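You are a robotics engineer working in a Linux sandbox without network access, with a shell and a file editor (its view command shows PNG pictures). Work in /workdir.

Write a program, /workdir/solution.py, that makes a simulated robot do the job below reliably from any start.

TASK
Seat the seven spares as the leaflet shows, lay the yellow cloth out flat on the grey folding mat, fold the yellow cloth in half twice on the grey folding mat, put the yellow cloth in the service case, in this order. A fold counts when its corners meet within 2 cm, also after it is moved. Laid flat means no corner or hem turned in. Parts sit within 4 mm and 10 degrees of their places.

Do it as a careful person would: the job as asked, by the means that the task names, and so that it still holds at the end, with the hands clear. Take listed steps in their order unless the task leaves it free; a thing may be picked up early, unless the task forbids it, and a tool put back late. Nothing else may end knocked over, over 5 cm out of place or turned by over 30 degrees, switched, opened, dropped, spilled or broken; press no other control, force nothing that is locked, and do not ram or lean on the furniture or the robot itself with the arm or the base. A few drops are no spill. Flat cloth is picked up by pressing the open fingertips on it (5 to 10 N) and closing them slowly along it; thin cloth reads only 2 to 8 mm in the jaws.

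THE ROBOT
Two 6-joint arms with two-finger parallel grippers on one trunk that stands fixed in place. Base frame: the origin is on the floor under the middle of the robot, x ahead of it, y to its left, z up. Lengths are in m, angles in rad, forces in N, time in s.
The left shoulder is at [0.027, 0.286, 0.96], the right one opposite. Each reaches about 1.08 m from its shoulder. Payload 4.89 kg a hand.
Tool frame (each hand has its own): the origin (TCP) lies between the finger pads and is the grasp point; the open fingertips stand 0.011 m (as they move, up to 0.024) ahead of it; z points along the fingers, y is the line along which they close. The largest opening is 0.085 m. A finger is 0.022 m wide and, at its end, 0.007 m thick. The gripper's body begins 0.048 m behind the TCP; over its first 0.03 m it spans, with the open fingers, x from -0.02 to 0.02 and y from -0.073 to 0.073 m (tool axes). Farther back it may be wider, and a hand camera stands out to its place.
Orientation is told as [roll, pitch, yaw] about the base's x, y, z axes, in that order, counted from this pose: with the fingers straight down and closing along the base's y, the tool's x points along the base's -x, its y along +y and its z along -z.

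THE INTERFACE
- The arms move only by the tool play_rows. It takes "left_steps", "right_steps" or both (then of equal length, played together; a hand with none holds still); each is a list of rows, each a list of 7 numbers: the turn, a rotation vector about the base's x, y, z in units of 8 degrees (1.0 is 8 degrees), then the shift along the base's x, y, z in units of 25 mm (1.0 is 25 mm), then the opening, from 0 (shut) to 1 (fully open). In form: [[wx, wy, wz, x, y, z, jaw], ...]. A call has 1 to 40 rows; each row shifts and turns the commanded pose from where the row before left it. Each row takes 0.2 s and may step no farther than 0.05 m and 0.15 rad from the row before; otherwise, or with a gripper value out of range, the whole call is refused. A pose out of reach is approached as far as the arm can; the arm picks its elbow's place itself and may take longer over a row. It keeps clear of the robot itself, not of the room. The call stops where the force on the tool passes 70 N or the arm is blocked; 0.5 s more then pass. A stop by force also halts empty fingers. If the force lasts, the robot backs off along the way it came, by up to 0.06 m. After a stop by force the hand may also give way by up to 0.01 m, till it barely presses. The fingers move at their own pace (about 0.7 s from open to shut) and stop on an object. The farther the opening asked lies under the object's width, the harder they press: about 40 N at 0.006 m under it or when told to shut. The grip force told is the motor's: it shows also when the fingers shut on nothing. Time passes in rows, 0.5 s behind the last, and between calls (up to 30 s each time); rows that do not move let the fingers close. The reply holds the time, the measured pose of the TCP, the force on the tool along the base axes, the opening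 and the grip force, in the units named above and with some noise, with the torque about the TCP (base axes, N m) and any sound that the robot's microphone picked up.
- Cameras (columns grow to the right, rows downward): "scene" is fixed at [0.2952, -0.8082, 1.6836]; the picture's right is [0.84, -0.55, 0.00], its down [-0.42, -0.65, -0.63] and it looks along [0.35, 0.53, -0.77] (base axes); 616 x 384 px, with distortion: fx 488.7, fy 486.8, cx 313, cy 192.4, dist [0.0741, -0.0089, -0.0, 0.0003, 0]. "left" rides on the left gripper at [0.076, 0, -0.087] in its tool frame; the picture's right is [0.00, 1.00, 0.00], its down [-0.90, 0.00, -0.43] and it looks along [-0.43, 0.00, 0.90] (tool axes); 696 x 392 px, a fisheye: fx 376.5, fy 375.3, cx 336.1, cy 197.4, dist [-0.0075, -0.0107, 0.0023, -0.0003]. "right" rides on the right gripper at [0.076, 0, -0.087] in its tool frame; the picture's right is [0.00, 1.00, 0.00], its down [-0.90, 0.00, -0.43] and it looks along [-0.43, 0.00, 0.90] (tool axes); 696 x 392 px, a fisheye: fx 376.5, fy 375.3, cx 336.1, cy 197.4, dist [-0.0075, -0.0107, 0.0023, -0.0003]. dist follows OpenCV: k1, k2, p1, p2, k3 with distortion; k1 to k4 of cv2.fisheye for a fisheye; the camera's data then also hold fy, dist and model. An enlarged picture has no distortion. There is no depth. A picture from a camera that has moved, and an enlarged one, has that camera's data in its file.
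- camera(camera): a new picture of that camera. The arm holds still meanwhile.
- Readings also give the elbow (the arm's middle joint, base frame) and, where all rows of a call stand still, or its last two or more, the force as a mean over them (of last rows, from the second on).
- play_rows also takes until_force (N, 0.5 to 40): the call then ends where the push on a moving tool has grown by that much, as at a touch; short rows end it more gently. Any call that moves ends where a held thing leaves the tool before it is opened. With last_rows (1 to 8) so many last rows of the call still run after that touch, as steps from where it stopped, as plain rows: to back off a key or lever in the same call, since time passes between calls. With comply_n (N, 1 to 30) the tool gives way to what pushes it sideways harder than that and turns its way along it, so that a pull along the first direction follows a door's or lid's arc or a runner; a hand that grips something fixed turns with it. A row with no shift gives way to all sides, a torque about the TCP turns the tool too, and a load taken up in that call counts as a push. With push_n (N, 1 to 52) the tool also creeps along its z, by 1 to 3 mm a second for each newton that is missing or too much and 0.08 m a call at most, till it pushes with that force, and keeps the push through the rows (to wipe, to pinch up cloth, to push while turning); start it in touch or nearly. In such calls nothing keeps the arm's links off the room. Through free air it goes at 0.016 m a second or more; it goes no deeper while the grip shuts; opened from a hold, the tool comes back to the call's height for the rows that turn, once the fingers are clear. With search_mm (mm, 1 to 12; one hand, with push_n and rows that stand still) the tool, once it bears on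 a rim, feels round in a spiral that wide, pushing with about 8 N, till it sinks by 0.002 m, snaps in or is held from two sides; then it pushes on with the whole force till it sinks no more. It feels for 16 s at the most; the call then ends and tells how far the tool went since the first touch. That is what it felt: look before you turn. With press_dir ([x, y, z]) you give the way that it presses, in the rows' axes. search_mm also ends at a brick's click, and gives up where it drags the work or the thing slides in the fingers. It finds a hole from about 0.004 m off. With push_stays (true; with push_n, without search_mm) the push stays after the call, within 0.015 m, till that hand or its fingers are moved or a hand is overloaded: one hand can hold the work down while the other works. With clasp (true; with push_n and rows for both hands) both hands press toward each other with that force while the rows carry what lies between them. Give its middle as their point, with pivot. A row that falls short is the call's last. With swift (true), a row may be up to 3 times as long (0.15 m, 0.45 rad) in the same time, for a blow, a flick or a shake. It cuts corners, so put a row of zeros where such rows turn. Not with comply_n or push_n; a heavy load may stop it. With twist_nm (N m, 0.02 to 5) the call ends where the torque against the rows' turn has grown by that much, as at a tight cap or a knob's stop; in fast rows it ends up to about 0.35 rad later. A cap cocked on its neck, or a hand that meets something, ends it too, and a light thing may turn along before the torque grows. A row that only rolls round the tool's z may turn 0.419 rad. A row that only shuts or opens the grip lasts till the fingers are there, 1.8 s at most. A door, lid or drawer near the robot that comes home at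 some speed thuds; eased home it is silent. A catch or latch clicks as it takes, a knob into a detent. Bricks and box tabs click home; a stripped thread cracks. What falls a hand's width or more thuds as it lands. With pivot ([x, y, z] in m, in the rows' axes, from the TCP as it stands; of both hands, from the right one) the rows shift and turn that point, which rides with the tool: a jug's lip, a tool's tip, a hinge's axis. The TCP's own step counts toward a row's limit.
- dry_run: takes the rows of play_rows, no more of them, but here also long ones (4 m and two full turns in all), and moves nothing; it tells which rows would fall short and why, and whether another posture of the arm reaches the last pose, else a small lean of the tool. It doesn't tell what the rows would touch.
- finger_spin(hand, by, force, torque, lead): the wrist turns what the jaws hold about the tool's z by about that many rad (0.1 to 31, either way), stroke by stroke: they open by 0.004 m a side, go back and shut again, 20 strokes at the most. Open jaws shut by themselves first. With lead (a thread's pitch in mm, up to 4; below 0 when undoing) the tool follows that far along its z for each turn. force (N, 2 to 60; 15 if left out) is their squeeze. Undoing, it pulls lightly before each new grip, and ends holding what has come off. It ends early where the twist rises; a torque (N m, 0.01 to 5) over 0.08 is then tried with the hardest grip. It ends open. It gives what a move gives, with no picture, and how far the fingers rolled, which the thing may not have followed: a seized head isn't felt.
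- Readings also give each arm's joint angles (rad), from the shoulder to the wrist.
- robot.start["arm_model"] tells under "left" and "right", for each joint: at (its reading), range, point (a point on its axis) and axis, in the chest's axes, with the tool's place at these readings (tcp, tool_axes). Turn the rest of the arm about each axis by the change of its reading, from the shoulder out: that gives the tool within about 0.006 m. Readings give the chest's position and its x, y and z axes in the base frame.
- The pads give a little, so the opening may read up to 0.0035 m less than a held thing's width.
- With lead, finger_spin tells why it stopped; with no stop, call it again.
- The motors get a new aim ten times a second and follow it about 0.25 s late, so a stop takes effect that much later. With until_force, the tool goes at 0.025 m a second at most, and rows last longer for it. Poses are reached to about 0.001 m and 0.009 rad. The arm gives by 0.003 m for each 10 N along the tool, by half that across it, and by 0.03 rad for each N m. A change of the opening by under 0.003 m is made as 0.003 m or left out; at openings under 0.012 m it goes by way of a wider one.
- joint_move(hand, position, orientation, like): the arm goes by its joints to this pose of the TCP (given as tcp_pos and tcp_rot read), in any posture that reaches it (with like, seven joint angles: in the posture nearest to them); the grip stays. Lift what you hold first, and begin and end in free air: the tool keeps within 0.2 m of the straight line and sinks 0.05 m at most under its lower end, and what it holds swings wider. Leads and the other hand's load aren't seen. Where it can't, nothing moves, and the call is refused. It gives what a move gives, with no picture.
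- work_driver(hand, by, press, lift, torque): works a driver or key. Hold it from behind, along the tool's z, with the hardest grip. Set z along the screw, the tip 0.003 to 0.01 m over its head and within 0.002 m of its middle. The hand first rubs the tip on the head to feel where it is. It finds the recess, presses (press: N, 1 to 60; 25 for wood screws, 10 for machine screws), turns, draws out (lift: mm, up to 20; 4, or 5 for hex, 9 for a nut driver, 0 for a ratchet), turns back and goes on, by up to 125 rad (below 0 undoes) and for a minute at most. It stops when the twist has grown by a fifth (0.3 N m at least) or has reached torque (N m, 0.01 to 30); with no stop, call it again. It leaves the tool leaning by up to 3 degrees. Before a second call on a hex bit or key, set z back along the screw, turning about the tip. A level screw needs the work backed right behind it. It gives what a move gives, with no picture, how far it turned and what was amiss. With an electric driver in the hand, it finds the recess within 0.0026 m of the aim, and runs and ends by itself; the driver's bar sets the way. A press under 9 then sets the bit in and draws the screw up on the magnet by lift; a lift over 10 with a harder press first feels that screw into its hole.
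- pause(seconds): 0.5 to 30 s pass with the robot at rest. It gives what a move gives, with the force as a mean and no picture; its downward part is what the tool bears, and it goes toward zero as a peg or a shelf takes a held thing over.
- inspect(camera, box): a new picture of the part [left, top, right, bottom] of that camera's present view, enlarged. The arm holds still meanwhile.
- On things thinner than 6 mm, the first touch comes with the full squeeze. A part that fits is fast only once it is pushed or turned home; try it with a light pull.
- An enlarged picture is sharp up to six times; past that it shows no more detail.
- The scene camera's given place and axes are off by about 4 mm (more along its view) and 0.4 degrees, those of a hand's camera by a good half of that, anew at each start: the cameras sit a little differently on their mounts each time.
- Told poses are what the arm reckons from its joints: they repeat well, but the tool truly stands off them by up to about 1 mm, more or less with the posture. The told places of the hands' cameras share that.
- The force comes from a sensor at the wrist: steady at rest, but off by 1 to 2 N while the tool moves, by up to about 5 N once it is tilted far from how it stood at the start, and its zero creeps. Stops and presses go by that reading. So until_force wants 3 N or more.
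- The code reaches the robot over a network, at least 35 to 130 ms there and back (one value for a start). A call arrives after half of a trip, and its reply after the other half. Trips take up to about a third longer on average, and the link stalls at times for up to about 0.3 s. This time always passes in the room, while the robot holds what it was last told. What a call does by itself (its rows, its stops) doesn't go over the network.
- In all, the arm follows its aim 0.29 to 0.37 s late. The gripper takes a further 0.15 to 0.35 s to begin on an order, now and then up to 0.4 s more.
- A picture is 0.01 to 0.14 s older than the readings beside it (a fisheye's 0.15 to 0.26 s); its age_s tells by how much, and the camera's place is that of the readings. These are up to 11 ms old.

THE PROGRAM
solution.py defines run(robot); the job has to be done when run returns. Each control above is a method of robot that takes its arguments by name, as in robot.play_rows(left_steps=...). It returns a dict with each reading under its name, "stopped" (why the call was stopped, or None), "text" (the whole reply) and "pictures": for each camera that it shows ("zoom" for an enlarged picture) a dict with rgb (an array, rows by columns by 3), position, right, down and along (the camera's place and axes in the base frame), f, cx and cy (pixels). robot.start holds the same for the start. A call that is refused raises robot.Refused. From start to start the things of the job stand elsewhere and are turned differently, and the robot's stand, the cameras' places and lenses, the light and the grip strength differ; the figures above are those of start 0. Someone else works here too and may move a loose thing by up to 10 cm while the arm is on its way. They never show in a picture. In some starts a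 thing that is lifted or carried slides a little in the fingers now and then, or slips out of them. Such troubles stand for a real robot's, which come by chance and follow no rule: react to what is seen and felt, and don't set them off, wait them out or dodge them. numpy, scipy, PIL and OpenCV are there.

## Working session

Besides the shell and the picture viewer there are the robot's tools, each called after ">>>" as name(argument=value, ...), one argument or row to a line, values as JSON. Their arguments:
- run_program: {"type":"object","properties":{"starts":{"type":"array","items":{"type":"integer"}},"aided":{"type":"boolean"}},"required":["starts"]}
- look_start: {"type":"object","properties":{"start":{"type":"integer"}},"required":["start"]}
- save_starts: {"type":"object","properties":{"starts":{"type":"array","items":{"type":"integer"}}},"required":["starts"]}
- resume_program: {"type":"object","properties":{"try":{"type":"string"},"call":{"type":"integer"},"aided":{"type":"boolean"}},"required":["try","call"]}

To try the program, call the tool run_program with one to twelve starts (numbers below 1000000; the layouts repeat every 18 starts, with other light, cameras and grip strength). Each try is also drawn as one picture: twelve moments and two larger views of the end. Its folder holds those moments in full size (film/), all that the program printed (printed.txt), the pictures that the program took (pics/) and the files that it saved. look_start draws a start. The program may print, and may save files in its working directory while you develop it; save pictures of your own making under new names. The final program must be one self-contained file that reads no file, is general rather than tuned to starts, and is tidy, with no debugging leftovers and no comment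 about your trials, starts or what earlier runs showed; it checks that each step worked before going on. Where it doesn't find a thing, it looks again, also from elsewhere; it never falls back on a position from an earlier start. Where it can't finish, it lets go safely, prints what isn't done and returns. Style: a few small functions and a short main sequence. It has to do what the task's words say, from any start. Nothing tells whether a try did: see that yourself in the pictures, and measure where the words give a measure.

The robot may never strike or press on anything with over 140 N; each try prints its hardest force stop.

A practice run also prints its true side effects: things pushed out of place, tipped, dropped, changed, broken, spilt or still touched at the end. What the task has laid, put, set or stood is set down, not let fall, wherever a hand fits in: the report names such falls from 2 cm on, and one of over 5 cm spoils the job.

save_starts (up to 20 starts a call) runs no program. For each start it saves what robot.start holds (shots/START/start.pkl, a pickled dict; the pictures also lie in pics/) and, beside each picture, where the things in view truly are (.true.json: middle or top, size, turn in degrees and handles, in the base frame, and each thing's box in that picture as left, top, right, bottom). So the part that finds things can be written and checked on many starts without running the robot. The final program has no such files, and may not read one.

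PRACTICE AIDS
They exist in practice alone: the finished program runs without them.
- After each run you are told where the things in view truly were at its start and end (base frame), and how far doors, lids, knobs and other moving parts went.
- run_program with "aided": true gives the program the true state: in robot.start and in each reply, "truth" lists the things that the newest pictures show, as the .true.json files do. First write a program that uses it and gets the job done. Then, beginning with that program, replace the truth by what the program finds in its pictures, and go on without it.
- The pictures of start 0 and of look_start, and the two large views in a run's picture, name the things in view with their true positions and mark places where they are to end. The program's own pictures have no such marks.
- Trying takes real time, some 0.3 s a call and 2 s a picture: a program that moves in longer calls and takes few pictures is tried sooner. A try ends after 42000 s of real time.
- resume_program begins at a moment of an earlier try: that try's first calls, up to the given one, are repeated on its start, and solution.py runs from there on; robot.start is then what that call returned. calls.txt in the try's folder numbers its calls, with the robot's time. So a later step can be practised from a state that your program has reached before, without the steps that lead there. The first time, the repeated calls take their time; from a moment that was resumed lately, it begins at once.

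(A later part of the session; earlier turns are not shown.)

```bash
cd /workdir; cat src/d_see.py; cat src/e_flat.py
```

```text
# ---------------------------------------------------------------- seeing the cloth

CLOTH, CLOTH_TOP = 0.273, MAT_TOP + 0.002
SIDE = {'left': 1, 'right': -1}
Tip = namedtuple('Tip', 'at out flaw index', defaults=(0, 0))
Cloth = namedtuple('Cloth', 'outline area tips pic')


def cross(a, b):
    return a[..., 0] * b[..., 1] - a[..., 1] * b[..., 0]


def fit_line(points):
    """A point on the best line, its direction from the first point to the last, and the largest miss."""
    middle = points.mean(0)
    way = np.linalg.svd(points - middle, full_matrices=False)[2][0]
    return middle, way * np.sign(way @ (points[-1] - points[0])), abs(cross(points - middle, way)).max()


def meet(a, b):
    return a[0] + a[1] * cross(b[0] - a[0], b[1]) / (cross(a[1], b[1]) + 1e-9)


def tips_of(outline):
    """The outline's sharp turns; the flaw tells how unlike a true corner each one looks."""
    before, after = outline - np.roll(outline, 12, 0), np.roll(outline, -12, 0) - outline
    turn = np.arctan2(cross(before, after), (before * after).sum(1))
    tips = []
    for i in np.flatnonzero((turn > 0.6) & (turn == maximum_filter1d(turn, 25, mode='wrap'))):
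        a, b = (fit_line(outline.take(i + way * np.arange(4, 24), 0, mode='wrap')) for way in (-1, 1))
        angle = np.degrees(np.arccos(np.clip(a[1] @ b[1], -1, 1)))
        flaw = max(0, (angle - 98) / 10, (75 - angle) / 40) + norm(meet(a, b) - outline[i]) / 0.004 + max(a[2], b[2]) / 0.003
        tips.append(Tip(outline[i], -unit(a[1] + b[1]), min(flaw, 9), i))
    return tips


def trace(pic, mid, half, scene, px=0.0006):
    """The largest yellow patch near mid, with its outline anticlockwise in 1 mm steps; None if there is none."""
    places = grid(mid, half, px)
    mask = (paint(blur(sample(pic, places, CLOTH_TOP), 1), 'yellow') > 0.5) & ~off_limits(places, scene)
    _, patches = cv2.connectedComponents(cv2.morphologyEx(np.uint8(mask), cv2.MORPH_CLOSE, np.ones((5, 5))))
    sizes = np.bincount(patches[mask], minlength=1)
    if sizes.max() * px ** 2 < 0.005:
        return None
    border = cv2.findContours(np.uint8(patches == sizes.argmax()), cv2.RETR_EXTERNAL, cv2.CHAIN_APPROX_NONE)[0][0][:, 0]
    points = gaussian_filter1d(places[border[:, 1], border[:, 0]], 1, axis=0, mode='wrap')
    area = cross(points, np.roll(points, -1, 0)).sum() / 2
    points = points[::int(np.sign(area))]
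    way = np.r_[0, norm(np.diff(points, axis=0)).cumsum()]
    outline = np.c_[tuple(np.interp(np.arange(0, way[-1], 0.001), way, part) for part in points.T)]
    return Cloth(outline, abs(area) / CLOTH ** 2, tips_of(outline), pic)


def stand_by(arms, hand, scene):
    """Take an empty hand out of the other's way."""
    here, spot = arms.pos(hand), np.r_[np.maximum(scene.mat[:2] + [-0.15, SIDE[hand] * 0.38], [0.42, -1]), TABLE + 0.26]
    if norm(here - spot) > 0.02:
        arms.go(hand, dict(p=[*here[:2], max(here[2], TABLE + 0.2)]), dict(p=spot, yaw=0))


def see_cloth(arms, scene, at, hand='left', radius=0.24):
    """The cloth from above, the view centred on it; None if it is not near at."""
    for _ in range(3):
        arms.jaw[hand] = OPEN
        cloth = trace(arms.view(hand, np.r_[at[:2], CLOTH_TOP], radius, 0.16 + radius, back=0.33 * radius), at, radius + 0.04, scene)
        if cloth is None:
            return None
        middle = (cloth.outline.min(0) + cloth.outline.max(0)) / 2
        pixels = project(cloth.pic, np.c_[cloth.outline, np.full(len(cloth.outline), CLOTH_TOP)])
        if pixels.min() > 8 and (pixels < np.subtract(cloth.pic['rgb'].shape[1::-1], 8)).all() and norm(middle - at[:2]) < 0.09:
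            break
        at = middle
    draw(arms, cloth, middle, hand)  #D
    return cloth


def find_cloth(arms, scene, at):
    """The cloth near at or anywhere else on the table."""
    places = [at, *placed([[0, 0.28], [0, 0], [0.15, 0.3], [0, -0.3], [0, -0.6], [0, 0.55]], scene.mat)]
    for place in places:
        hand = 'left' if place[1] > scene.mat[1] - 0.2 else 'right'
        stand_by(arms, HANDS[hand == 'left'], scene)
        cloth = see_cloth(arms, scene, place, hand)
        if cloth:
            return cloth
    raise Unfinished('the cloth was not found')


def corners_of(cloth):
    """Where the cloth's four sides would meet: near right, far right, far left, near left."""
    centre, _, turn = cv2.minAreaRect(np.float32(cloth.outline))
    sides = []
    for way in wrap(turn, 90) + np.array([180, -90, 0, 90]):
        out, across = local(cloth.outline, np.r_[centre, way]).T
        on_side = np.flatnonzero((out > 0) & (abs(across) < 0.7 * abs(across).max()))
        sides.append(fit_line(cloth.outline[on_side]))
    return np.array([meet(a, b) for a, b in zip(sides, sides[1:] + sides[:1])])


def hem_at(a, b, part):
    """A place on the side from corner a to the next corner b."""
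    return Tip(a + part * (b - a), turned(unit(b - a), -90))


def seams(cloth, px=0.0006):
    """Places inside the outline where an edge that lies on top shows as a line."""
    places = grid(cloth.outline.mean(0), 0.18, px)
    inside = cv2.fillPoly(np.zeros(places.shape[:2], np.uint8), [np.int32((cloth.outline - places[0, 0])[:, ::-1] / px)], 1)
    depth = cv2.distanceTransform(inside, cv2.DIST_L2, 3) * px
    shade, core = np.log(np.nan_to_num(sample(cloth.pic, places, CLOTH_TOP)[..., :2].mean(-1)) + 10), np.float32(depth > 0.003)
    shade, lines = core * (shade - blur(core * shade, 8) / (blur(core, 8) + 1e-6)), 0
    for turn in range(0, 180, 15):
        u, v = np.moveaxis(turned(np.dstack(np.mgrid[-20:21, -20:21]), turn), -1, 0)
        bell = np.exp(-(u / 10) ** 2 - (v / 1.7) ** 2)
        step, ridge = v * bell, (v ** 2 - np.average(v ** 2, weights=bell)) * bell
        lines = np.maximum(lines, np.hypot(*[cv2.filter2D(shade, -1, kernel / abs(kernel).sum()) for kernel in (step, ridge)]))
    return places[(depth > 0.006) & (lines > 3.5 * np.median(lines[depth > 0.006]))]


def flaws(cloth, limit=0.012):
    """The corners and stretches of hem that are turned in; each one's flaw tells how far in it reaches."""
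    corners, points = corners_of(cloth), np.vstack([cloth.outline, seams(cloth)])
    outs = turned(unit(np.roll(corners, -1, 0) - corners), -90)
    depths = ((corners - points[:, None]) * outs).sum(-1)
    size = depths.min(1) * (1 + (np.arange(len(points)) < len(cloth.outline))) * (depths.min(1) < 0.06)
    found = []
    while size.max() > limit:
        k = size.argmax()
        sides = depths[k] < depths[k].min() + 0.025
        found.append(Tip(points[k] + depths[k, sides] @ outs[sides], unit(outs[sides].sum(0)), size[k] * np.sqrt(sides.sum())))
        size[norm(points - points[k]) < 0.05] = 0
    log('   flaws', [(t.at.round(3).tolist(), round(heading(t.out)), round(t.flaw * 1000)) for t in found], 'sides', sides_of(corners).round(4), 'diag', norm(corners[:2] - corners[2:]).round(3))  #D
    return found


def sides_of(corners):
    return norm(corners - np.roll(corners, -1, 0))


def edge_near(arms, hand, tip):
    """The cloth's outermost point at a tip, from close by; None if no edge is there any more."""
    pic, pose = arms.look(hand, np.r_[tip.at, CLOTH_TOP], 0.04), np.r_[tip.at, heading(tip.out)]
    steps = np.dstack(np.mgrid[-0.03:0.02:0.0004, -0.013:0.013:0.0004])
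    image = np.nan_to_num(blur(sample(pic, placed(steps, pose), CLOTH_TOP), 1))
    yellow = paint(image, 'yellow') > 0.5
    yellow &= image[..., 0] > 0.45 * np.percentile(yellow * image[..., 0], 97)
    covered = yellow.sum(1) > 3
    ends = [end for end in np.flatnonzero(covered[:-1] & ~covered[1:]) if covered[max(0, end - 9):end].sum() == 9]
    log('   edge', hand, (steps[ends, 0, 0] * 1000).round(1))  #D
    if not ends:
        return None
    last = slice(ends[0] - 9, ends[0])
    return tip._replace(at=placed([steps[ends[0], 0, 0], steps[last][yellow[last]][:, 1].mean()], pose))


def draw(arms, cloth, mid, tag):  #D
    im = np.nan_to_num(sample(cloth.pic, grid(mid, 0.21, 0.0006), CLOTH_TOP)).astype(np.uint8)[..., ::-1].copy()  #D
    cr = lambda p: tuple(int(v) for v in ((np.asarray(p)[:2] - mid[:2]) / 0.0006 + 350)[::-1])  #D
    for t in cloth.tips: cv2.circle(im, cr(t.at), 9, (255, 0, 0), 2); cv2.putText(im, '%.1f' % t.flaw, cr(t.at + 0.02 * t.out - [-0.005, 0.015]), 0, 1, (255, 255, 255), 3)  #D
    tr = (arms.thing('yellow cloth') or [None])[0]  #D
    for c in tr['own_corners'] if tr else []: cv2.circle(im, cr(c), 7, (0, 0, 255), -1); cv2.putText(im, '%d' % round((c[2] - 0.743) * 1000), cr(np.add(c, [0.008, 0.005, 0])), 0, 0.9, (0, 0, 255), 2)  #D
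    cv2.imwrite('sv_%03d_%s.jpg' % (arms.n, tag), im); pickle.dump((cloth.pic, tr, mid), open('sv_%03d_%s.pkl' % (arms.n, tag), 'wb'))  #D
    log('   cloth', arms.n, tag, 'area %.2f' % cloth.area, tr and tr['lies_open'], tr and tr['own_corners'])  #D


# ---------------------------------------------------------------- handling the cloth

BITE, CREASE_BITE = 0.037, 0.025


def cloth_place(scene):
    """Where the flat cloth's middle is to be: on the mat, a little toward where both arms reach best."""
    return scene.mat[:2] + [np.clip(0.3 * (0.6 - scene.mat[0]), -0.012, 0.012), 0]


def far_yaws(scene):
    """The hands' yaws at the far hem. Where the right one must lean, its camera is turned away from the case."""
    return dict(left=-90, right=90 if reaches('right', np.r_[cloth_place(scene) + [0.12, -0.085], TABLE + 0.05], 90, 6) else -90)


def finger_goal(hand, tip, yaw, inside, z, opening, slant):
    """The goal with the outer fingertip inside a tip of the cloth, the lower one z over the mat and the hand slanted outward.
    The slant gives way to the trunk and to the arm's reach."""
    side = np.sign(along(yaw + 90) @ tip.out)
    out = side * along(yaw + 90)
    if (slant * out)[0] < -5:
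        slant = np.clip(slant, *np.array([-1, 1]) * np.interp(tip.at[0] - inside * out[0], [0.37, 0.47], [18, 45]))
    toward = np.sign(along(yaw) @ (tip.at - ARM_ROOT[hand][:2]))
    slants = np.linspace(slant, np.clip(slant, -10, 10), 20)
    for pitch, slant in [(0, less) for less in slants] + [(toward * pitch, slants[-1]) for pitch in range(51)]:
        frame = axes(yaw, pitch, -side * slant)
        middle = tip.at - out * (inside + opening / 2 * np.cos(np.radians(slant)))
        rise = z + (opening / 2 + 0.007) * abs(frame[2, 1]) + 0.008 * abs(frame[2, 0])
        point = np.r_[middle, MAT_TOP + rise] - frame[:, 2] * tip_ahead(opening)
        if reaches(hand, point + [0, 0, 0.025], yaw, pitch, -side * slant):
            break
    return dict(p=point, yaw=yaw, tilt=(pitch, -side * slant), w=opening)


def fingers(grips, inside, z, opening=0, slant=0, **leg):
    """A leg of finger goals for grips, which give each hand its tip and its yaw."""
    return {**{hand: finger_goal(hand, *grip, inside, z, opening, slant) for hand, grip in grips.items()}, **leg}


def each(hands, n=None, **goal):
    return {**dict.fromkeys(hands, goal), 'n': n} if n else dict.fromkeys(hands, goal)


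def has_cloth(arms, *hands):
    return all(arms.jaw[hand] == 0 and arms.width(hand) > 0.0009 for hand in hands)


def hand_yaw(hand, tip, usual, scene):
    """The yaw that closes the fingers most nearly across a tip, near the usual one, and what it costs in awkwardness."""
    points = obstacles(scene)

    def cost(yaw):
        pitch = abs(lean(hand, np.r_[tip.at, MAT_TOP + 0.05], yaw, level=True)[0])
        room = clearance(tip.at - 0.015 * tip.out, yaw, 0.042, MAT_TOP, scene)
        camera = norm(points - [*tip.at - 0.076 * along(yaw), TABLE + 0.11 - 0.0015 * pitch]).min()
        return (abs(wrap(yaw - 90 - heading(tip.out), 180)) / 30 + max(0, abs(yaw - usual) - 75) / 30 + max(0, pitch - 20) / 5
                + 9 * (room < 0.003) + 9 * (camera < 0.035))

    yaws = -35 * SIDE[hand] + wrap(heading(tip.out) + np.arange(0, 360, 15) + 35 * SIDE[hand])
    return min((cost(yaw), yaw) for yaw in yaws if abs(yaw + 35 * SIDE[hand]) < 145)[::-1]


def hover(arms, goals):
    """Bring hands from wherever they are to 5 cm over their goals; tells whether they got there."""
    far = [hand for hand, goal in goals.items() if norm((arms.pos(hand) - goal['p'])[:2]) > 0.06]
    rise = {hand: dict(by=[0, 0, max(0, TABLE + 0.16 - arms.pos(hand)[2])]) for hand in far}
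    high = {hand: dict(goals[hand], by=[0, 0, 0.14]) for hand in far}
    return arms.move(*([rise, high] if far else []), {hand: dict(goal, by=[0, 0, 0.05]) for hand, goal in goals.items()})


def pinch(arms, grips, bite=BITE, thick=0.0012):
    """Pinch the cloth at its edge: one finger presses on it while the other, down on the mat, ploughs the edge up against that one."""
    def jaws(opening, z=0.003, **leg):
        slant = min(17, np.degrees(thick / (opening + 0.007)))
        return fingers(empty, bite - opening, z, opening, slant, **leg)

    wide = bite + 0.003
    for _ in range(3):
        empty = {hand: grip for hand, grip in grips.items() if not has_cloth(arms, hand)}
        if not hover(arms, jaws(wide)):
            return False
        empty = {hand: (edge_near(arms, hand, tip), yaw) for hand, (tip, yaw) in empty.items()}
        if any(tip is None for tip, _ in empty.values()):
            return False
        arms.move(jaws(wide, 0.028), jaws(wide, 0.009, step=0.01), jaws(wide, step=0.0021))
        arms.move(each(empty, 4), *[jaws(opening, n=2) for opening in np.linspace(wide, 0.015, 4)[1:]], each(empty, w=0), push_n=7)
        arms.say('shut', *empty)  #D
        arms.move(each(empty, 2, by=[0, 0, 0.02 if thick < 0.002 else 0.01]))
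        arms.say('pinch', *empty)  #D
        if has_cloth(arms, *grips):
            return True
    return False


def gather(arms, grips):
    """Pinch up a ridge of flat cloth between the fingers; tells whether all hands hold one."""
    for _ in range(3):
        empty = {hand: grip for hand, grip in grips.items() if not has_cloth(arms, hand)}
        if not hover(arms, fingers(empty, -0.021, 0.004, 0.042)):
            return False
        arms.move(fingers(empty, -0.021, 0.012, 0.042, step=0.015), fingers(empty, -0.021, 0.004, 0.042, n=3))
        arms.move(each(empty, 4), each(empty, 7, w=0.014), each(empty, w=0), push_n=7)
        arms.move(each(empty, 2, by=[0, 0, 0.02]))
        arms.say('gathered', *empty)  #D
        if has_cloth(arms, *grips):
            return True
    return False


def release(arms):
    """Lower whatever holds the cloth to the table, open it and lift it clear."""
    for hand in HANDS:
        if arms.jaw[hand] == 0:
            if has_cloth(arms, hand) and arms.pos(hand)[2] > TABLE + 0.05:
                arms.go(hand, dict(p=[*arms.pos(hand)[:2], TABLE + 0.04]), step=0.005, until_force=4)
            arms.go(hand, dict(w=0.04), dict(by=[0, 0, 0.06]))


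def iron(arms, scene, tips):
    """At each tip, pin the cloth with one finger, skim outward with the other and press it down on what is turned up."""
    for tip in sorted(tips, key=lambda tip: (tip.at[1] > scene.mat[1] - 0.05, heading(tip.out))):
        hand = 'left' if tip.at[1] > scene.mat[1] - 0.05 else 'right'
        yaw, cost = hand_yaw(hand, tip._replace(at=tip.at + 0.01 * tip.out), arms.angles(hand)[0], scene)
        pin = np.clip(tip.flaw + 0.04, 0.06, 0.09)

        def spread(opening, z=0.002, skim=0.004, **leg):
            return fingers({hand: (tip, yaw)}, pin - opening, z, opening, -np.degrees(skim / (opening + 0.007)), **leg)

        stand_by(arms, HANDS[hand == 'left'], scene)
        log('   iron', hand, tip, round(yaw), round(cost, 1))  #D
        if cost < 6 and hover(arms, spread(0.016)):
            arms.move(spread(0.016, 0.015, step=0.02), spread(0.016, n=3))
            strokes = [spread(opening, n=3) for opening in np.linspace(0.016, pin - 0.012, 5)[1:]]
            arms.move(each([hand], 3), *strokes, each([hand], 2), spread(pin - 0.012, skim=0, n=4), each([hand], 3), push_n=6)
            arms.say('ironed', hand)  #D
            arms.move(each([hand], 3, by=[0, 0, 0.05]))


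# ---------------------------------------------------------------- laying the cloth flat

def trail(arms, scene, hand):
    """Let the cloth hang from one hand and draw it out along the mat; tells whether it is still held."""
    def at(y, z):
        return dict(p=[scene.mat[0] - 0.03, scene.mat[1] + y, z], yaw=0)

    here = arms.pos(hand)
    arms.go(hand, dict(p=[*(here[:2] + at(-0.12, 0)['p'][:2]) / 2, TABLE + 0.36]), at(-0.17, TABLE + 0.43), step=0.04)
    if has_cloth(arms, hand):
        arms.go(hand, at(-0.05, TABLE + 0.36), at(0.22, TABLE + 0.08), at(0.28, TABLE + 0.035), step=0.035)
    arms.say('trailed', hand)  #D
    return has_cloth(arms, hand)


def lay(arms, scene, by_corners):
    """Spread the cloth between both hands, let it hang before the table, draw it over the edge onto the mat and let go."""
    start, span = (arms.pos('left') + arms.pos('right'))[:2] / 2, (arms.pos('left') - arms.pos('right'))[:2]
    yaws = dict(left=-90, right=90) if by_corners else far_yaws(scene)
    width, turn = norm(span), wrap(heading(span) - 90)
    edge, (x, y) = scene.mat[0] - 0.218, cloth_place(scene)

    def both(x, z, y=y, skew=0):
        return {hand: dict(p=[*[x, y] + side * along(90 + skew) * width / 2, TABLE + z], yaw=yaws[hand]) for hand, side in SIDE.items()}

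    legs = []
    for part in 0.25, 0.5, 0.75, 1:
        at = start + part * ([edge + 0.1, y] - start)
        legs.append(both(at[0], min(0.34, 0.06 + 0.4 * part), at[1], (1 - part) * turn))
        for hand in HANDS:
            legs[-1][hand]['yaw'] += (1 - part) * (arms.angles(hand)[0] - yaws[hand])
    arms.move(*legs, step=0.04)
    if by_corners:
        width = max(width, 0.3)
        arms.move(both(edge + 0.1, 0.34), step=0.005, until_force=3)
        arms.say('taut', *HANDS)  #D
        width = arms.pos('left')[1] - arms.pos('right')[1] - 0.005
    log('   span %.3f' % width)  #D
    if has_cloth(arms, *HANDS):
        arms.move(both(edge - 0.04, 0.33), both(edge - 0.04, 0.14))
        arms.move(both(edge + 0.05, 0.08 if by_corners else 0.1), step=0.04)
    if by_corners:
        end, short = x + CLOTH / 2 - np.clip((CLOTH - width) / 2, 0.012, 0.035), both(x + 0.035, 0.05)
        yaws = dict(left=-45, right=45)
        arms.move(dict(short, step=0.035), both(end, 0.04), step=0.02)
    else:
        hems = {hand: (Tip(np.array([x + CLOTH / 2, y + side * width / 2]), along(0)), yaws[hand]) for hand, side in SIDE.items()}
        arms.move(fingers(hems, 0.1, 0.08, step=0.03), fingers(hems, BITE, 0.05, step=0.015))
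        arms.move(each(HANDS, w=OPEN), each(HANDS, 3), each(HANDS, 3, by=[0.02, 0, 0.02]))
    arms.say('laid', *HANDS)  #D


def near_hem(cloth, scene):
    """Grips on the near hem of a cloth that is nearly open, away from its corners, or None if the hands cannot get there."""
    near_right, _, _, near_left = corners_of(cloth)
    turn, length = heading(near_left - near_right) - 90, norm(near_left - near_right)
    tips = {hand: hem_at(near_left, near_right, 0.5 - side * 0.093 / length) for hand, side in SIDE.items()}
    fits = {hand: hand_yaw(hand, tip, far_yaws(scene)[hand] + turn, scene) for hand, tip in tips.items()}
    log('   hem', tips['left'].at, tips['right'].at, fits)  #D
    if length > 0.24 and max(cost for _, cost in fits.values()) < 3:
        return {hand: (tip, fits[hand][0]) for hand, tip in tips.items()}
    return None


def best_pair(cloth, scene, failed):
    """Grips at the two tips most like neighbouring corners, or None."""
    pairs = []
    for a, b in permutations(cloth.tips, 2):
        span = a.at - b.at
        if 0.18 < norm(span) < 0.3 and abs(wrap(heading(span) - 80)) < 90:
            beyond = cross(span, cloth.outline.mean(0) - b.at) < 0
            first, second = (a, b) if beyond else (b, a)
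            hem = np.roll(cloth.outline, -first.index, 0)[:(second.index - first.index) % len(cloth.outline)]
            cost = a.flaw + b.flaw + max(0, abs(norm(span) - CLOTH) - 0.005) / 0.015 + abs(wrap(heading(span) - 90)) / 60
            cost += abs(cross(hem - b.at, unit(span))).max() / 0.015 + 4 * (tries_at(a.at, failed) + tries_at(b.at, failed))
            pairs.append((cost + (not beyond), len(pairs), dict(left=a, right=b), heading(span)))
    for cost, _, tips, way in sorted(pairs)[:4]:
        fits = {hand: hand_yaw(hand, tip, way - 180 * (hand == 'left'), scene) for hand, tip in tips.items()}
        log('   pair %.1f' % cost, tips['left'].at, tips['right'].at, fits)  #D
        if max(cost for _, cost in fits.values()) < 3:
            return {hand: (tip, fits[hand][0]) for hand, tip in tips.items()}
    return None


def best_corner(cloth, scene, last, failed):
    """A grip for one hand at the likeliest corner, far from the last grip if there was one, or None."""
    grips = []
    for tip in cloth.tips:
        hand = 'left' if tip.at[1] > scene.mat[1] - 0.2 and norm(tip.at - ARM_ROOT['left'][:2]) < norm(tip.at - ARM_ROOT['right'][:2]) + 0.15 else 'right'
        yaw, cost = hand_yaw(hand, tip, 0, scene)
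        if cost < 8:
            cost += tip.flaw - sum(norm(tip.at - place) for place in last) / 0.02 + 9 * tries_at(tip.at, failed)
            grips.append((cost, len(grips), {hand: (tip, yaw)}))
    log('   corner', grips and min(grips))  #D
    return min(grips)[2] if grips else None


def neighbour(arms, scene):
    """With the cloth trailing from a corner in the left hand, a grip for the right at the next corner or the hem near it, or None."""
    held = arms.pos('left')[:2]
    cloth = see_cloth(arms, scene, held - [0, 0.2], 'right')
    if cloth is None or norm(cloth.outline - held).max() < 0.3:
        return None
    reach = norm(cloth.outline - held)
    axis, ring = unit(cloth.outline[reach.argmax()] - held), np.flatnonzero(abs(reach - 0.26) < 0.02)
    widest = ring[abs(cross(cloth.outline[ring] - held, axis)).argmax()]
    hem = hem_at(*cloth.outline.take([widest - 8, widest + 8], 0, mode='wrap'), 0.5)._replace(flaw=1.5)
    tip = min([hem] + [tip for tip in cloth.tips if 0.21 < norm(tip.at - held) < 0.28], key=lambda tip: tip.flaw)
    yaw, cost = hand_yaw('right', tip, heading(held - tip.at), scene)
    log('   neighbour', tip, yaw, cost)  #D
    return {'right': (tip, yaw)} if cost < 4 else None


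def in_place(cloth, scene):
    """Whether the cloth lies about square on the mat and within its edges."""
    corners = local(corners_of(cloth), scene.mat)
    return abs(corners).max() < 0.176 and abs(wrap(heading(corners[1] - corners[0]))) < 10


def lies_flat(cloth):
    return abs(sides_of(corners_of(cloth)) - CLOTH - 0.004).max() < 0.008 and not flaws(cloth, 0.016)


def flatten(arms, scene, at):
    """Lay the cloth out flat on the mat, taking it up again by better corners, and at last by a hem, until it is."""
    last, failed, areas = [], [], [0]
    for _ in range(30):
        cloth = find_cloth(arms, scene, at)
        at = cloth_place(scene)
        if cloth.area > 0.93 and in_place(cloth, scene):
            found = flaws(cloth)
            if 0 < len(found) <= 3:
                iron(arms, scene, found)
                cloth = find_cloth(arms, scene, at)
            if in_place(cloth, scene) and lies_flat(cloth):
                return cloth
        gaining = cloth.area > 0.5 and (len(areas) < 3 or cloth.area > min(0.85, max(areas[:-1]) + 0.05))
        hem = cloth.area > 0.85 and not failed and near_hem(cloth, scene)
        grips = hem or gaining and best_pair(cloth, scene, failed) or best_corner(cloth, scene, last, failed)
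        if not grips:
            break
        if len(grips) == 1:
            stand_by(arms, HANDS['left' in grips], scene)
        if not pinch(arms, grips):
            failed += [tip.at for hand, (tip, _) in grips.items() if not has_cloth(arms, hand)]
        elif len(grips) == 2:
            lay(arms, scene, not hem)
            last, failed, areas = [], [], areas + [cloth.area]
        else:
            last, failed, areas = [arms.pos(hand)[:2] for hand in grips if trail(arms, scene, hand)], [], [0]
            grips = has_cloth(arms, 'left') and neighbour(arms, scene)
            if grips and pinch(arms, grips):
                lay(arms, scene, True)
                last = []
        release(arms)
    raise Unfinished('the cloth could not be laid flat')
```

```bash
cd /workdir; cat src/f_fold.py; cat src/m_cloth.py; cat src/x_dev.py; cat src/x_v.py; cat b.sh build.sh
```

```text
# ---------------------------------------------------------------- folding and stowing the cloth

def lay_down(arms, grips, inside, z, slant):
    """Open the slanted hands with the lower fingers at rest, then draw them out from under the cloth's edge."""
    arms.move(fingers(grips, inside, z, 0.04, slant, n=4), each(grips, 5), fingers(grips, -0.014, z, 0.04, slant, n=5),
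              each(grips, 3), each(grips, 3, by=[0, 0, 0.04]))


def fold_once(arms, scene, cloth):
    """Lift the flat cloth by its middle line, so that its halves hang together, and drape it down toward the robot."""
    near_right, far_right, far_left, near_left = corners_of(cloth)
    line, yaws = ((near_left + far_left) / 2, (near_right + far_right) / 2), far_yaws(scene)
    turn, span = heading(line[0] - line[1]) - 90, 0.64 * norm(line[0] - line[1])
    if not gather(arms, {hand: (hem_at(*line, 0.5 - 0.32 * side), yaws[hand] + turn) for hand, side in SIDE.items()}):
        return
    x, y = scene.mat[:2] + np.clip([0.48 - scene.mat[0], 0.3 * (0.11 - scene.mat[1])], [-0.148, -0.02], [-0.04, 0.02])
    crease = {hand: (Tip(np.array([x, y + side * span / 2]), along(180)), yaws[hand]) for hand, side in SIDE.items()}
    arms.move(each(HANDS, 6, by=[0, 0, 0.11]), fingers(crease, 0.18, 0.125), step=0.02)
    if has_cloth(arms, *HANDS):
        arms.move(fingers(crease, 0.11, 0.09), fingers(crease, 0.055, 0.04, 0, 32), fingers(crease, 0.023, 0.014, 0, 45), step=0.015)
        arms.say('draped', *HANDS)  #D
        lay_down(arms, crease, 0.023, 0.014, 45)


def take_left_end(arms, cloth):
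    """The right hand lifts the doubled cloth's crease, so that the left can slide a finger under both hems; gives its grip or None."""
    near_right, _, far_left, near_left = corners_of(cloth)
    middle, end = hem_at(far_left, near_left, 0.55), hem_at(far_left, near_left, 0.2)
    yaw = heading(end.out) - 90
    entry, hems = {'left': (middle, yaw)}, {'left': (end, yaw)}
    crease = {'right': (hem_at(near_left, near_right, 0.22), yaw + 90)}
    if not (hover(arms, fingers(entry, -0.06, 0.05, 0.055, 45)) and pinch(arms, crease, 0.025, 0.0024)):
        return None
    arms.move(fingers(crease, 0.032, 0.048, 0, 40), step=0.01)
    arms.say('lifted', 'right')  #D
    if not has_cloth(arms, 'right'):
        return None
    arms.move(fingers(entry, -0.02, 0.03, 0.055, 45), fingers(entry, -0.015, 0.001, 0.055, 45), step=0.015)
    arms.move(fingers(entry, 0.018, 0.001, 0.055, 45), fingers(hems, 0.018, 0.002, 0.055, 45), step=0.006)
    if SNAP: snap(arms, 'left', np.r_[end.at - 0.01 * end.out, 0.76], 0.06, 'under')  #D
    arms.move(fingers(crease, 0.021, 0.004, 0, 40), step=0.01)
    arms.move(fingers(crease, 0.019, 0.003, 0.03, 40, n=4), each(crease, 3), fingers(crease, -0.011, 0.013, 0.03, 40, n=4),
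              each(crease, 3, by=[0, 0, 0.08]))
    arms.move(fingers(hems, 0.018, 0.0065, 0.014, 45, n=6), each(hems, w=0))
    arms.say('shut', 'left')  #D
    return hems if has_cloth(arms, 'left') else None


def fold_again(arms, scene, cloth):
    """Turn the doubled cloth's left half over onto its right half, like a page."""
    hems = take_left_end(arms, cloth)
    cloth = hems and see_cloth(arms, scene, cloth.outline.mean(0) - [0, 0.04], 'right', 0.2)
    if cloth:
        near_right, far_right, far_left, near_left = corners_of(cloth)
        out = unit(near_right + far_right - near_left - far_left)
        target = meet((hems['left'][0].at, out), (near_right, unit(far_right - near_right)))
        goal = {'left': (Tip(target, out), heading(out) + 90)}
        log('   target', target, heading(out))  #D
        stand_by(arms, 'right', scene)
        arms.move(fingers(hems, 0.044, 0.06, 0, 30), fingers(hems, 0.091, 0.1), fingers(goal, 0.127, 0.11, 0, 20), step=0.015)
        arms.move(fingers(goal, 0.067, 0.08, 0, 30), fingers(goal, 0.022, 0.025, 0, 30), step=0.015)
        arms.say('over', 'left')  #D
        if SNAP: snap(arms, 'left', arms.pos('left') - [0, 0, 0.03], 0.08, 'over')  #D
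        arms.move(each(goal, w=0.05), each(goal, 3), fingers(goal, -0.01, 0.035, 0.05, 30, n=3), fingers(goal, -0.01, 0.08, 0.05, n=5))
ROUNDS = 1; SNAP = 1; P = SimpleNamespace(bite=0.045, thick=0.0078)  #D


def left_behind(arms, tip):
    """Whether a layer still lies on the mat where the right hand has lifted the cloth's edge."""
    pic, pose = arms.look('right', np.r_[tip.at, CLOTH_TOP], 0.06), np.r_[tip.at, heading(tip.out)]
    places = placed(np.dstack(np.mgrid[-0.022:-0.004:0.001, -0.01:0.03:0.001]), pose)
    share = (paint(sample(pic, places, CLOTH_TOP), 'yellow') > 0.5).mean()
    cv2.imwrite('sv_%03d_behind.jpg' % arms.n, pic['rgb'][::-1, ::-1, ::-1]); log('   behind %.2f' % share); truth_gaps(arms)  #D
    return share > 0.2


def stow(arms, scene, cloth):
    """Pinch all layers near the free corners, draw the folded cloth over the case's wall and lay it in the large compartment."""
    stand_by(arms, 'left', scene)
    scene.case = find_case(arms, scene.filled, scene.case)
    tip = hem_at(*corners_of(cloth)[:2], 0.7)
    hems = {'right': (tip, heading(tip.out) + 90)}
    goal = {'right': (Tip(placed([-0.034, -0.05], scene.case), along(scene.case[2] - 90)), scene.case[2])}
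    if clearance(tip.at - 0.02 * tip.out, hems['right'][1], 0.05, MAT_TOP, scene) < 0.005 or not pinch(arms, hems, P.bite, P.thick):
        return
    arms.move(fingers(hems, 0.06, 0.06), step=0.01)
    if left_behind(arms, tip):
        goal = {'right': (tip._replace(at=tip.at - 0.025 * tip.out), hems['right'][1])}
    else:
        arms.move(fingers(goal, 0.06, 0.06), step=0.015)
    arms.move(fingers(goal, 0.008, 0.035), step=0.01)
    arms.move(fingers(goal, 0, 0.011), step=0.005, until_force=5)
    arms.say('stowed', 'right')  #D
    arms.move(fingers(goal, -0.022, 0.013, 0.026, n=4), each(goal, 4), each(goal, 4, by=[0, 0, 0.07]))


def has_shape(cloth, across, deep):
    """Whether the cloth covers just the rectangle that it should: layers that are out of line stand out of it."""
    misses = sides_of(corners_of(cloth)) - [across, deep, across, deep]
    log('   SHAPE', (misses * 1000).round(1), 'fill %.3f' % (cloth.area * CLOTH ** 2 / (across * deep)))  #D
    return -0.012 < misses.min() and misses.max() < 0.012 and cloth.area * CLOTH ** 2 > 0.92 * across * deep


def folds_seen(cloth, scene):
    """How often the cloth lies neatly folded: 0, 1 or 2 times on the mat, 3 for twice in the case; None if in no such way."""
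    if has_shape(cloth, 0.14, 0.14) if cloth.area < 0.4 else False:
        return 3 if abs(local(cloth.outline, scene.case) + [0.059, 0]).max() < 0.095 else 2
    if in_place(cloth, scene):
        return 1 if has_shape(cloth, 0.277, 0.139) else 0 if lies_flat(cloth) else None
    return None


def pack_cloth(arms, scene):
    """Flatten, fold twice and stow the cloth. A step that changed nothing is repeated; after one that spoilt it, all begins anew."""
    at = placed([0, 0.28], scene.mat)
    for _ in range(ROUNDS):
        cloth, stage = flatten(arms, scene, at), 0
        log('FLAT', arms.n, round(arms.reading['clock'])); truth_gaps(arms)  #D
        for _ in range(7):
            (fold_once, fold_again, stow)[stage](arms, scene, cloth)
            release(arms)
            cloth = find_cloth(arms, scene, placed(*[([-0.07, 0], scene.mat), ([-0.07, -0.07], scene.mat), ([-0.059, 0], scene.case)][stage]))
            seen, at = folds_seen(cloth, scene), cloth.outline.mean(0)
            log(('FOLD1', 'FOLD2', 'STOW')[stage], seen, arms.n, round(arms.reading['clock'])); flaws(cloth); truth_gaps(arms)  #D
            if seen not in (stage, stage + 1):
                break
            if seen == 3:
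                return
            stage = seen
    raise Unfinished('the cloth could not be folded and stowed')


def truth_gaps(arms):  #D
    for t in arms.thing('yellow cloth'):  #D
        C = np.array(t['own_corners']); P = (0, 1), (2, 3), (1, 2), (3, 0), (0, 2), (1, 3)  #D
        log('   GAPS', [round(norm(C[i] - C[j]) * 1000) for i, j in P], '2d', [round(norm((C[i] - C[j])[:2]) * 1000) for i, j in P], 'z', ((C[:, 2] - 0.743) * 1000).round(), t['lies_open'])  #D


def run(robot):
    arms = Arms(robot)
    try:
        scene = survey(arms); scene.filled = 7
        pickle.dump((scene.mat, scene.leaflet, scene.case, arms.mount), open('scene.pkl', 'wb'))
        P.bite, P.thick = [(0.04, 0.0075), (0.045, 0.0078), (0.05, 0.008)][int(scene.mat[0] * 1e6) % 3]; log('VARIANT', P)
        pack_cloth(arms, scene)
    except Unfinished as e:
        print('not done:', e); log('not done', e)
    except Exception:
        import traceback; log(traceback.format_exc()); print('BUG')


def truth_cloth(arms, hand='left'):
    r = arms.robot.camera(camera='scene'); arms.n += 1; arms.truth = r.get('truth')
    t = arms.thing('yellow cloth')[0]
    return np.array(t['own_corners']), t['lies_open']


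def square(C):
    m = C.mean(0)
    return {k: C[np.argmax((C - m)[:, :2] @ v)] for k, v in dict(nl=(-1, 1), nr=(-1, -1), fl=(1, 1), fr=(1, -1)).items()}


def snap(arms, hand, at, r, tag):
    pic = arms.look(hand, at, r)
    cv2.imwrite('sv_%03d_%s.jpg' % (arms.n, tag), pic['rgb'][::-1, ::-1, ::-1])
    t = arms.thing('yellow cloth')
    if t: log('   snap', arms.n, tag, t[0]['lies_open'], t[0]['own_corners'])


def observe(arms, hand, at, yaw, dist=0.16, height=0.09, pitch=40):
    arms.go(hand, dict(p=[*(at[:2] - along(yaw) * dist), TABLE + height + 0.08], yaw=yaw, tilt=(pitch, 0), w=OPEN), dict(by=[0, 0, -0.08]))


def topview(arms, mat, tag, side=True):
    arms.move({'right': dict(p=[mat[0] - 0.15, mat[1] - 0.36, 1.0], yaw=0), 'left': dict(w=OPEN, by=[0, 0, 0.1])})
    pic = arms.view('left', np.r_[mat[:2], MAT_TOP], 0.23, 0.36, 0, back=0.06)
    im = np.nan_to_num(sample(pic, grid(mat, 0.2, 0.0005), 0.744)).astype(np.uint8)[..., ::-1].copy()
    t = arms.thing('yellow cloth')[0]; C = np.array(t['own_corners'])
    for j, c in enumerate(C):
        q = ((c[:2] - mat[:2]) / 0.0005 + 400)[::-1].astype(int); cv2.circle(im, tuple(q), 4, (0, 0, 255), -1); cv2.putText(im, '%d' % round((c[2] - 0.743) * 1000), tuple(q + [6, -6]), 0, 0.8, (255, 0, 0), 2)
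    cv2.imwrite('sv_%03d_%s.jpg' % (arms.n, tag), im)
    pickle.dump((pic, t, mat), open('sv_%03d_%s.pkl' % (arms.n, tag), 'wb'))
    log('   top', arms.n, tag, t['lies_open'], C.tolist(), 'sides', norm(C - np.roll(C, 1, 0)).round(3), 'diag', norm(C - np.roll(C, 2, 0))[:2].round(3))
    if side: sideview(arms, np.r_[C.mean(0)[:2], 0.75], tag)
    return C


def sideview(arms, p, tag, r=0.17):
    sc = arms.lens.get('scene')
    if sc is None: sc = arms.lens['scene'] = arms.robot.camera(camera='scene')['pictures']['scene']; arms.n += 1
    uv = project(sc, p); s = r / norm(p - sc['position']) * sc['f']
    b = np.clip([uv[0] - s * 1.2, uv[1] - s * 1.2, uv[0] + s * 1.2, uv[1] + s * 1.2], 0, [616, 384, 616, 384])
    r = arms.robot.inspect(camera='scene', box=[int(v) for v in b]); arms.n += 1; arms.truth = r.get('truth')
    cv2.imwrite('sv_%03d_%s_s.jpg' % (arms.n, tag), r['pictures']['zoom']['rgb'][..., ::-1])
    log('   side', arms.n, tag, [t['own_corners'] for t in arms.thing('yellow cloth')])
MAT_TOP = TABLE + 0.002


def resumed(robot, state):
    arms = Arms(robot)
    mat, leaflet, case, mount = state
    arms.mount = {h: np.array(m) for h, m in mount.items()}
    return arms, SimpleNamespace(mat=np.array(mat), leaflet=np.array(leaflet), case=np.array(case), loose=[], filled=7)


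def variant():
    import fcntl
    with open('/workdir/queue.txt', 'r+') as f:
        fcntl.flock(f, fcntl.LOCK_EX); lines = f.read().split('\n'); f.seek(0); f.truncate(); f.write('\n'.join(lines[1:]))
    log('VARIANT', lines[0])
    return SimpleNamespace(**eval('dict(%s)' % lines[0]))


def report(arms, scene, at, tag):
    cloth = find_cloth(arms, scene, at)
    flaws(cloth); truth_gaps(arms)
    log(tag, arms.n, round(arms.reading['clock']))
    return cloth


def report_case(arms, scene):
    cloth = see_cloth(arms, scene, placed([-0.059, 0], scene.case), 'right', 0.14)
    if cloth: flaws(cloth); log('   in case', local(cloth.outline, scene.case).min(0) + [0.059, 0], local(cloth.outline, scene.case).max(0) + [0.059, 0]); truth_gaps(arms)
    log('STOW', arms.n, round(arms.reading['clock']))
    sideview(arms, np.r_[placed([-0.059, 0], scene.case), 0.75], 'case', 0.1)
#!/bin/bash
./build.sh a_base.py b_see.py c_spares.py d_see.py e_flat.py $( [ -f src/f_fold.py ] && echo f_fold.py ) x_dev.py state.py "$@"
#!/bin/bash
# usage: build.sh files...   (dev build);  FINAL=1 build.sh files...
cd /workdir/src
if [ -n "$FINAL" ]; then cat "$@" | grep -v '#D$' > ../solution.py; else cat "$@" > ../solution.py; fi
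cd ..; python3 -c "import ast;ast.parse(open('solution.py').read())" && wc -l solution.py
```

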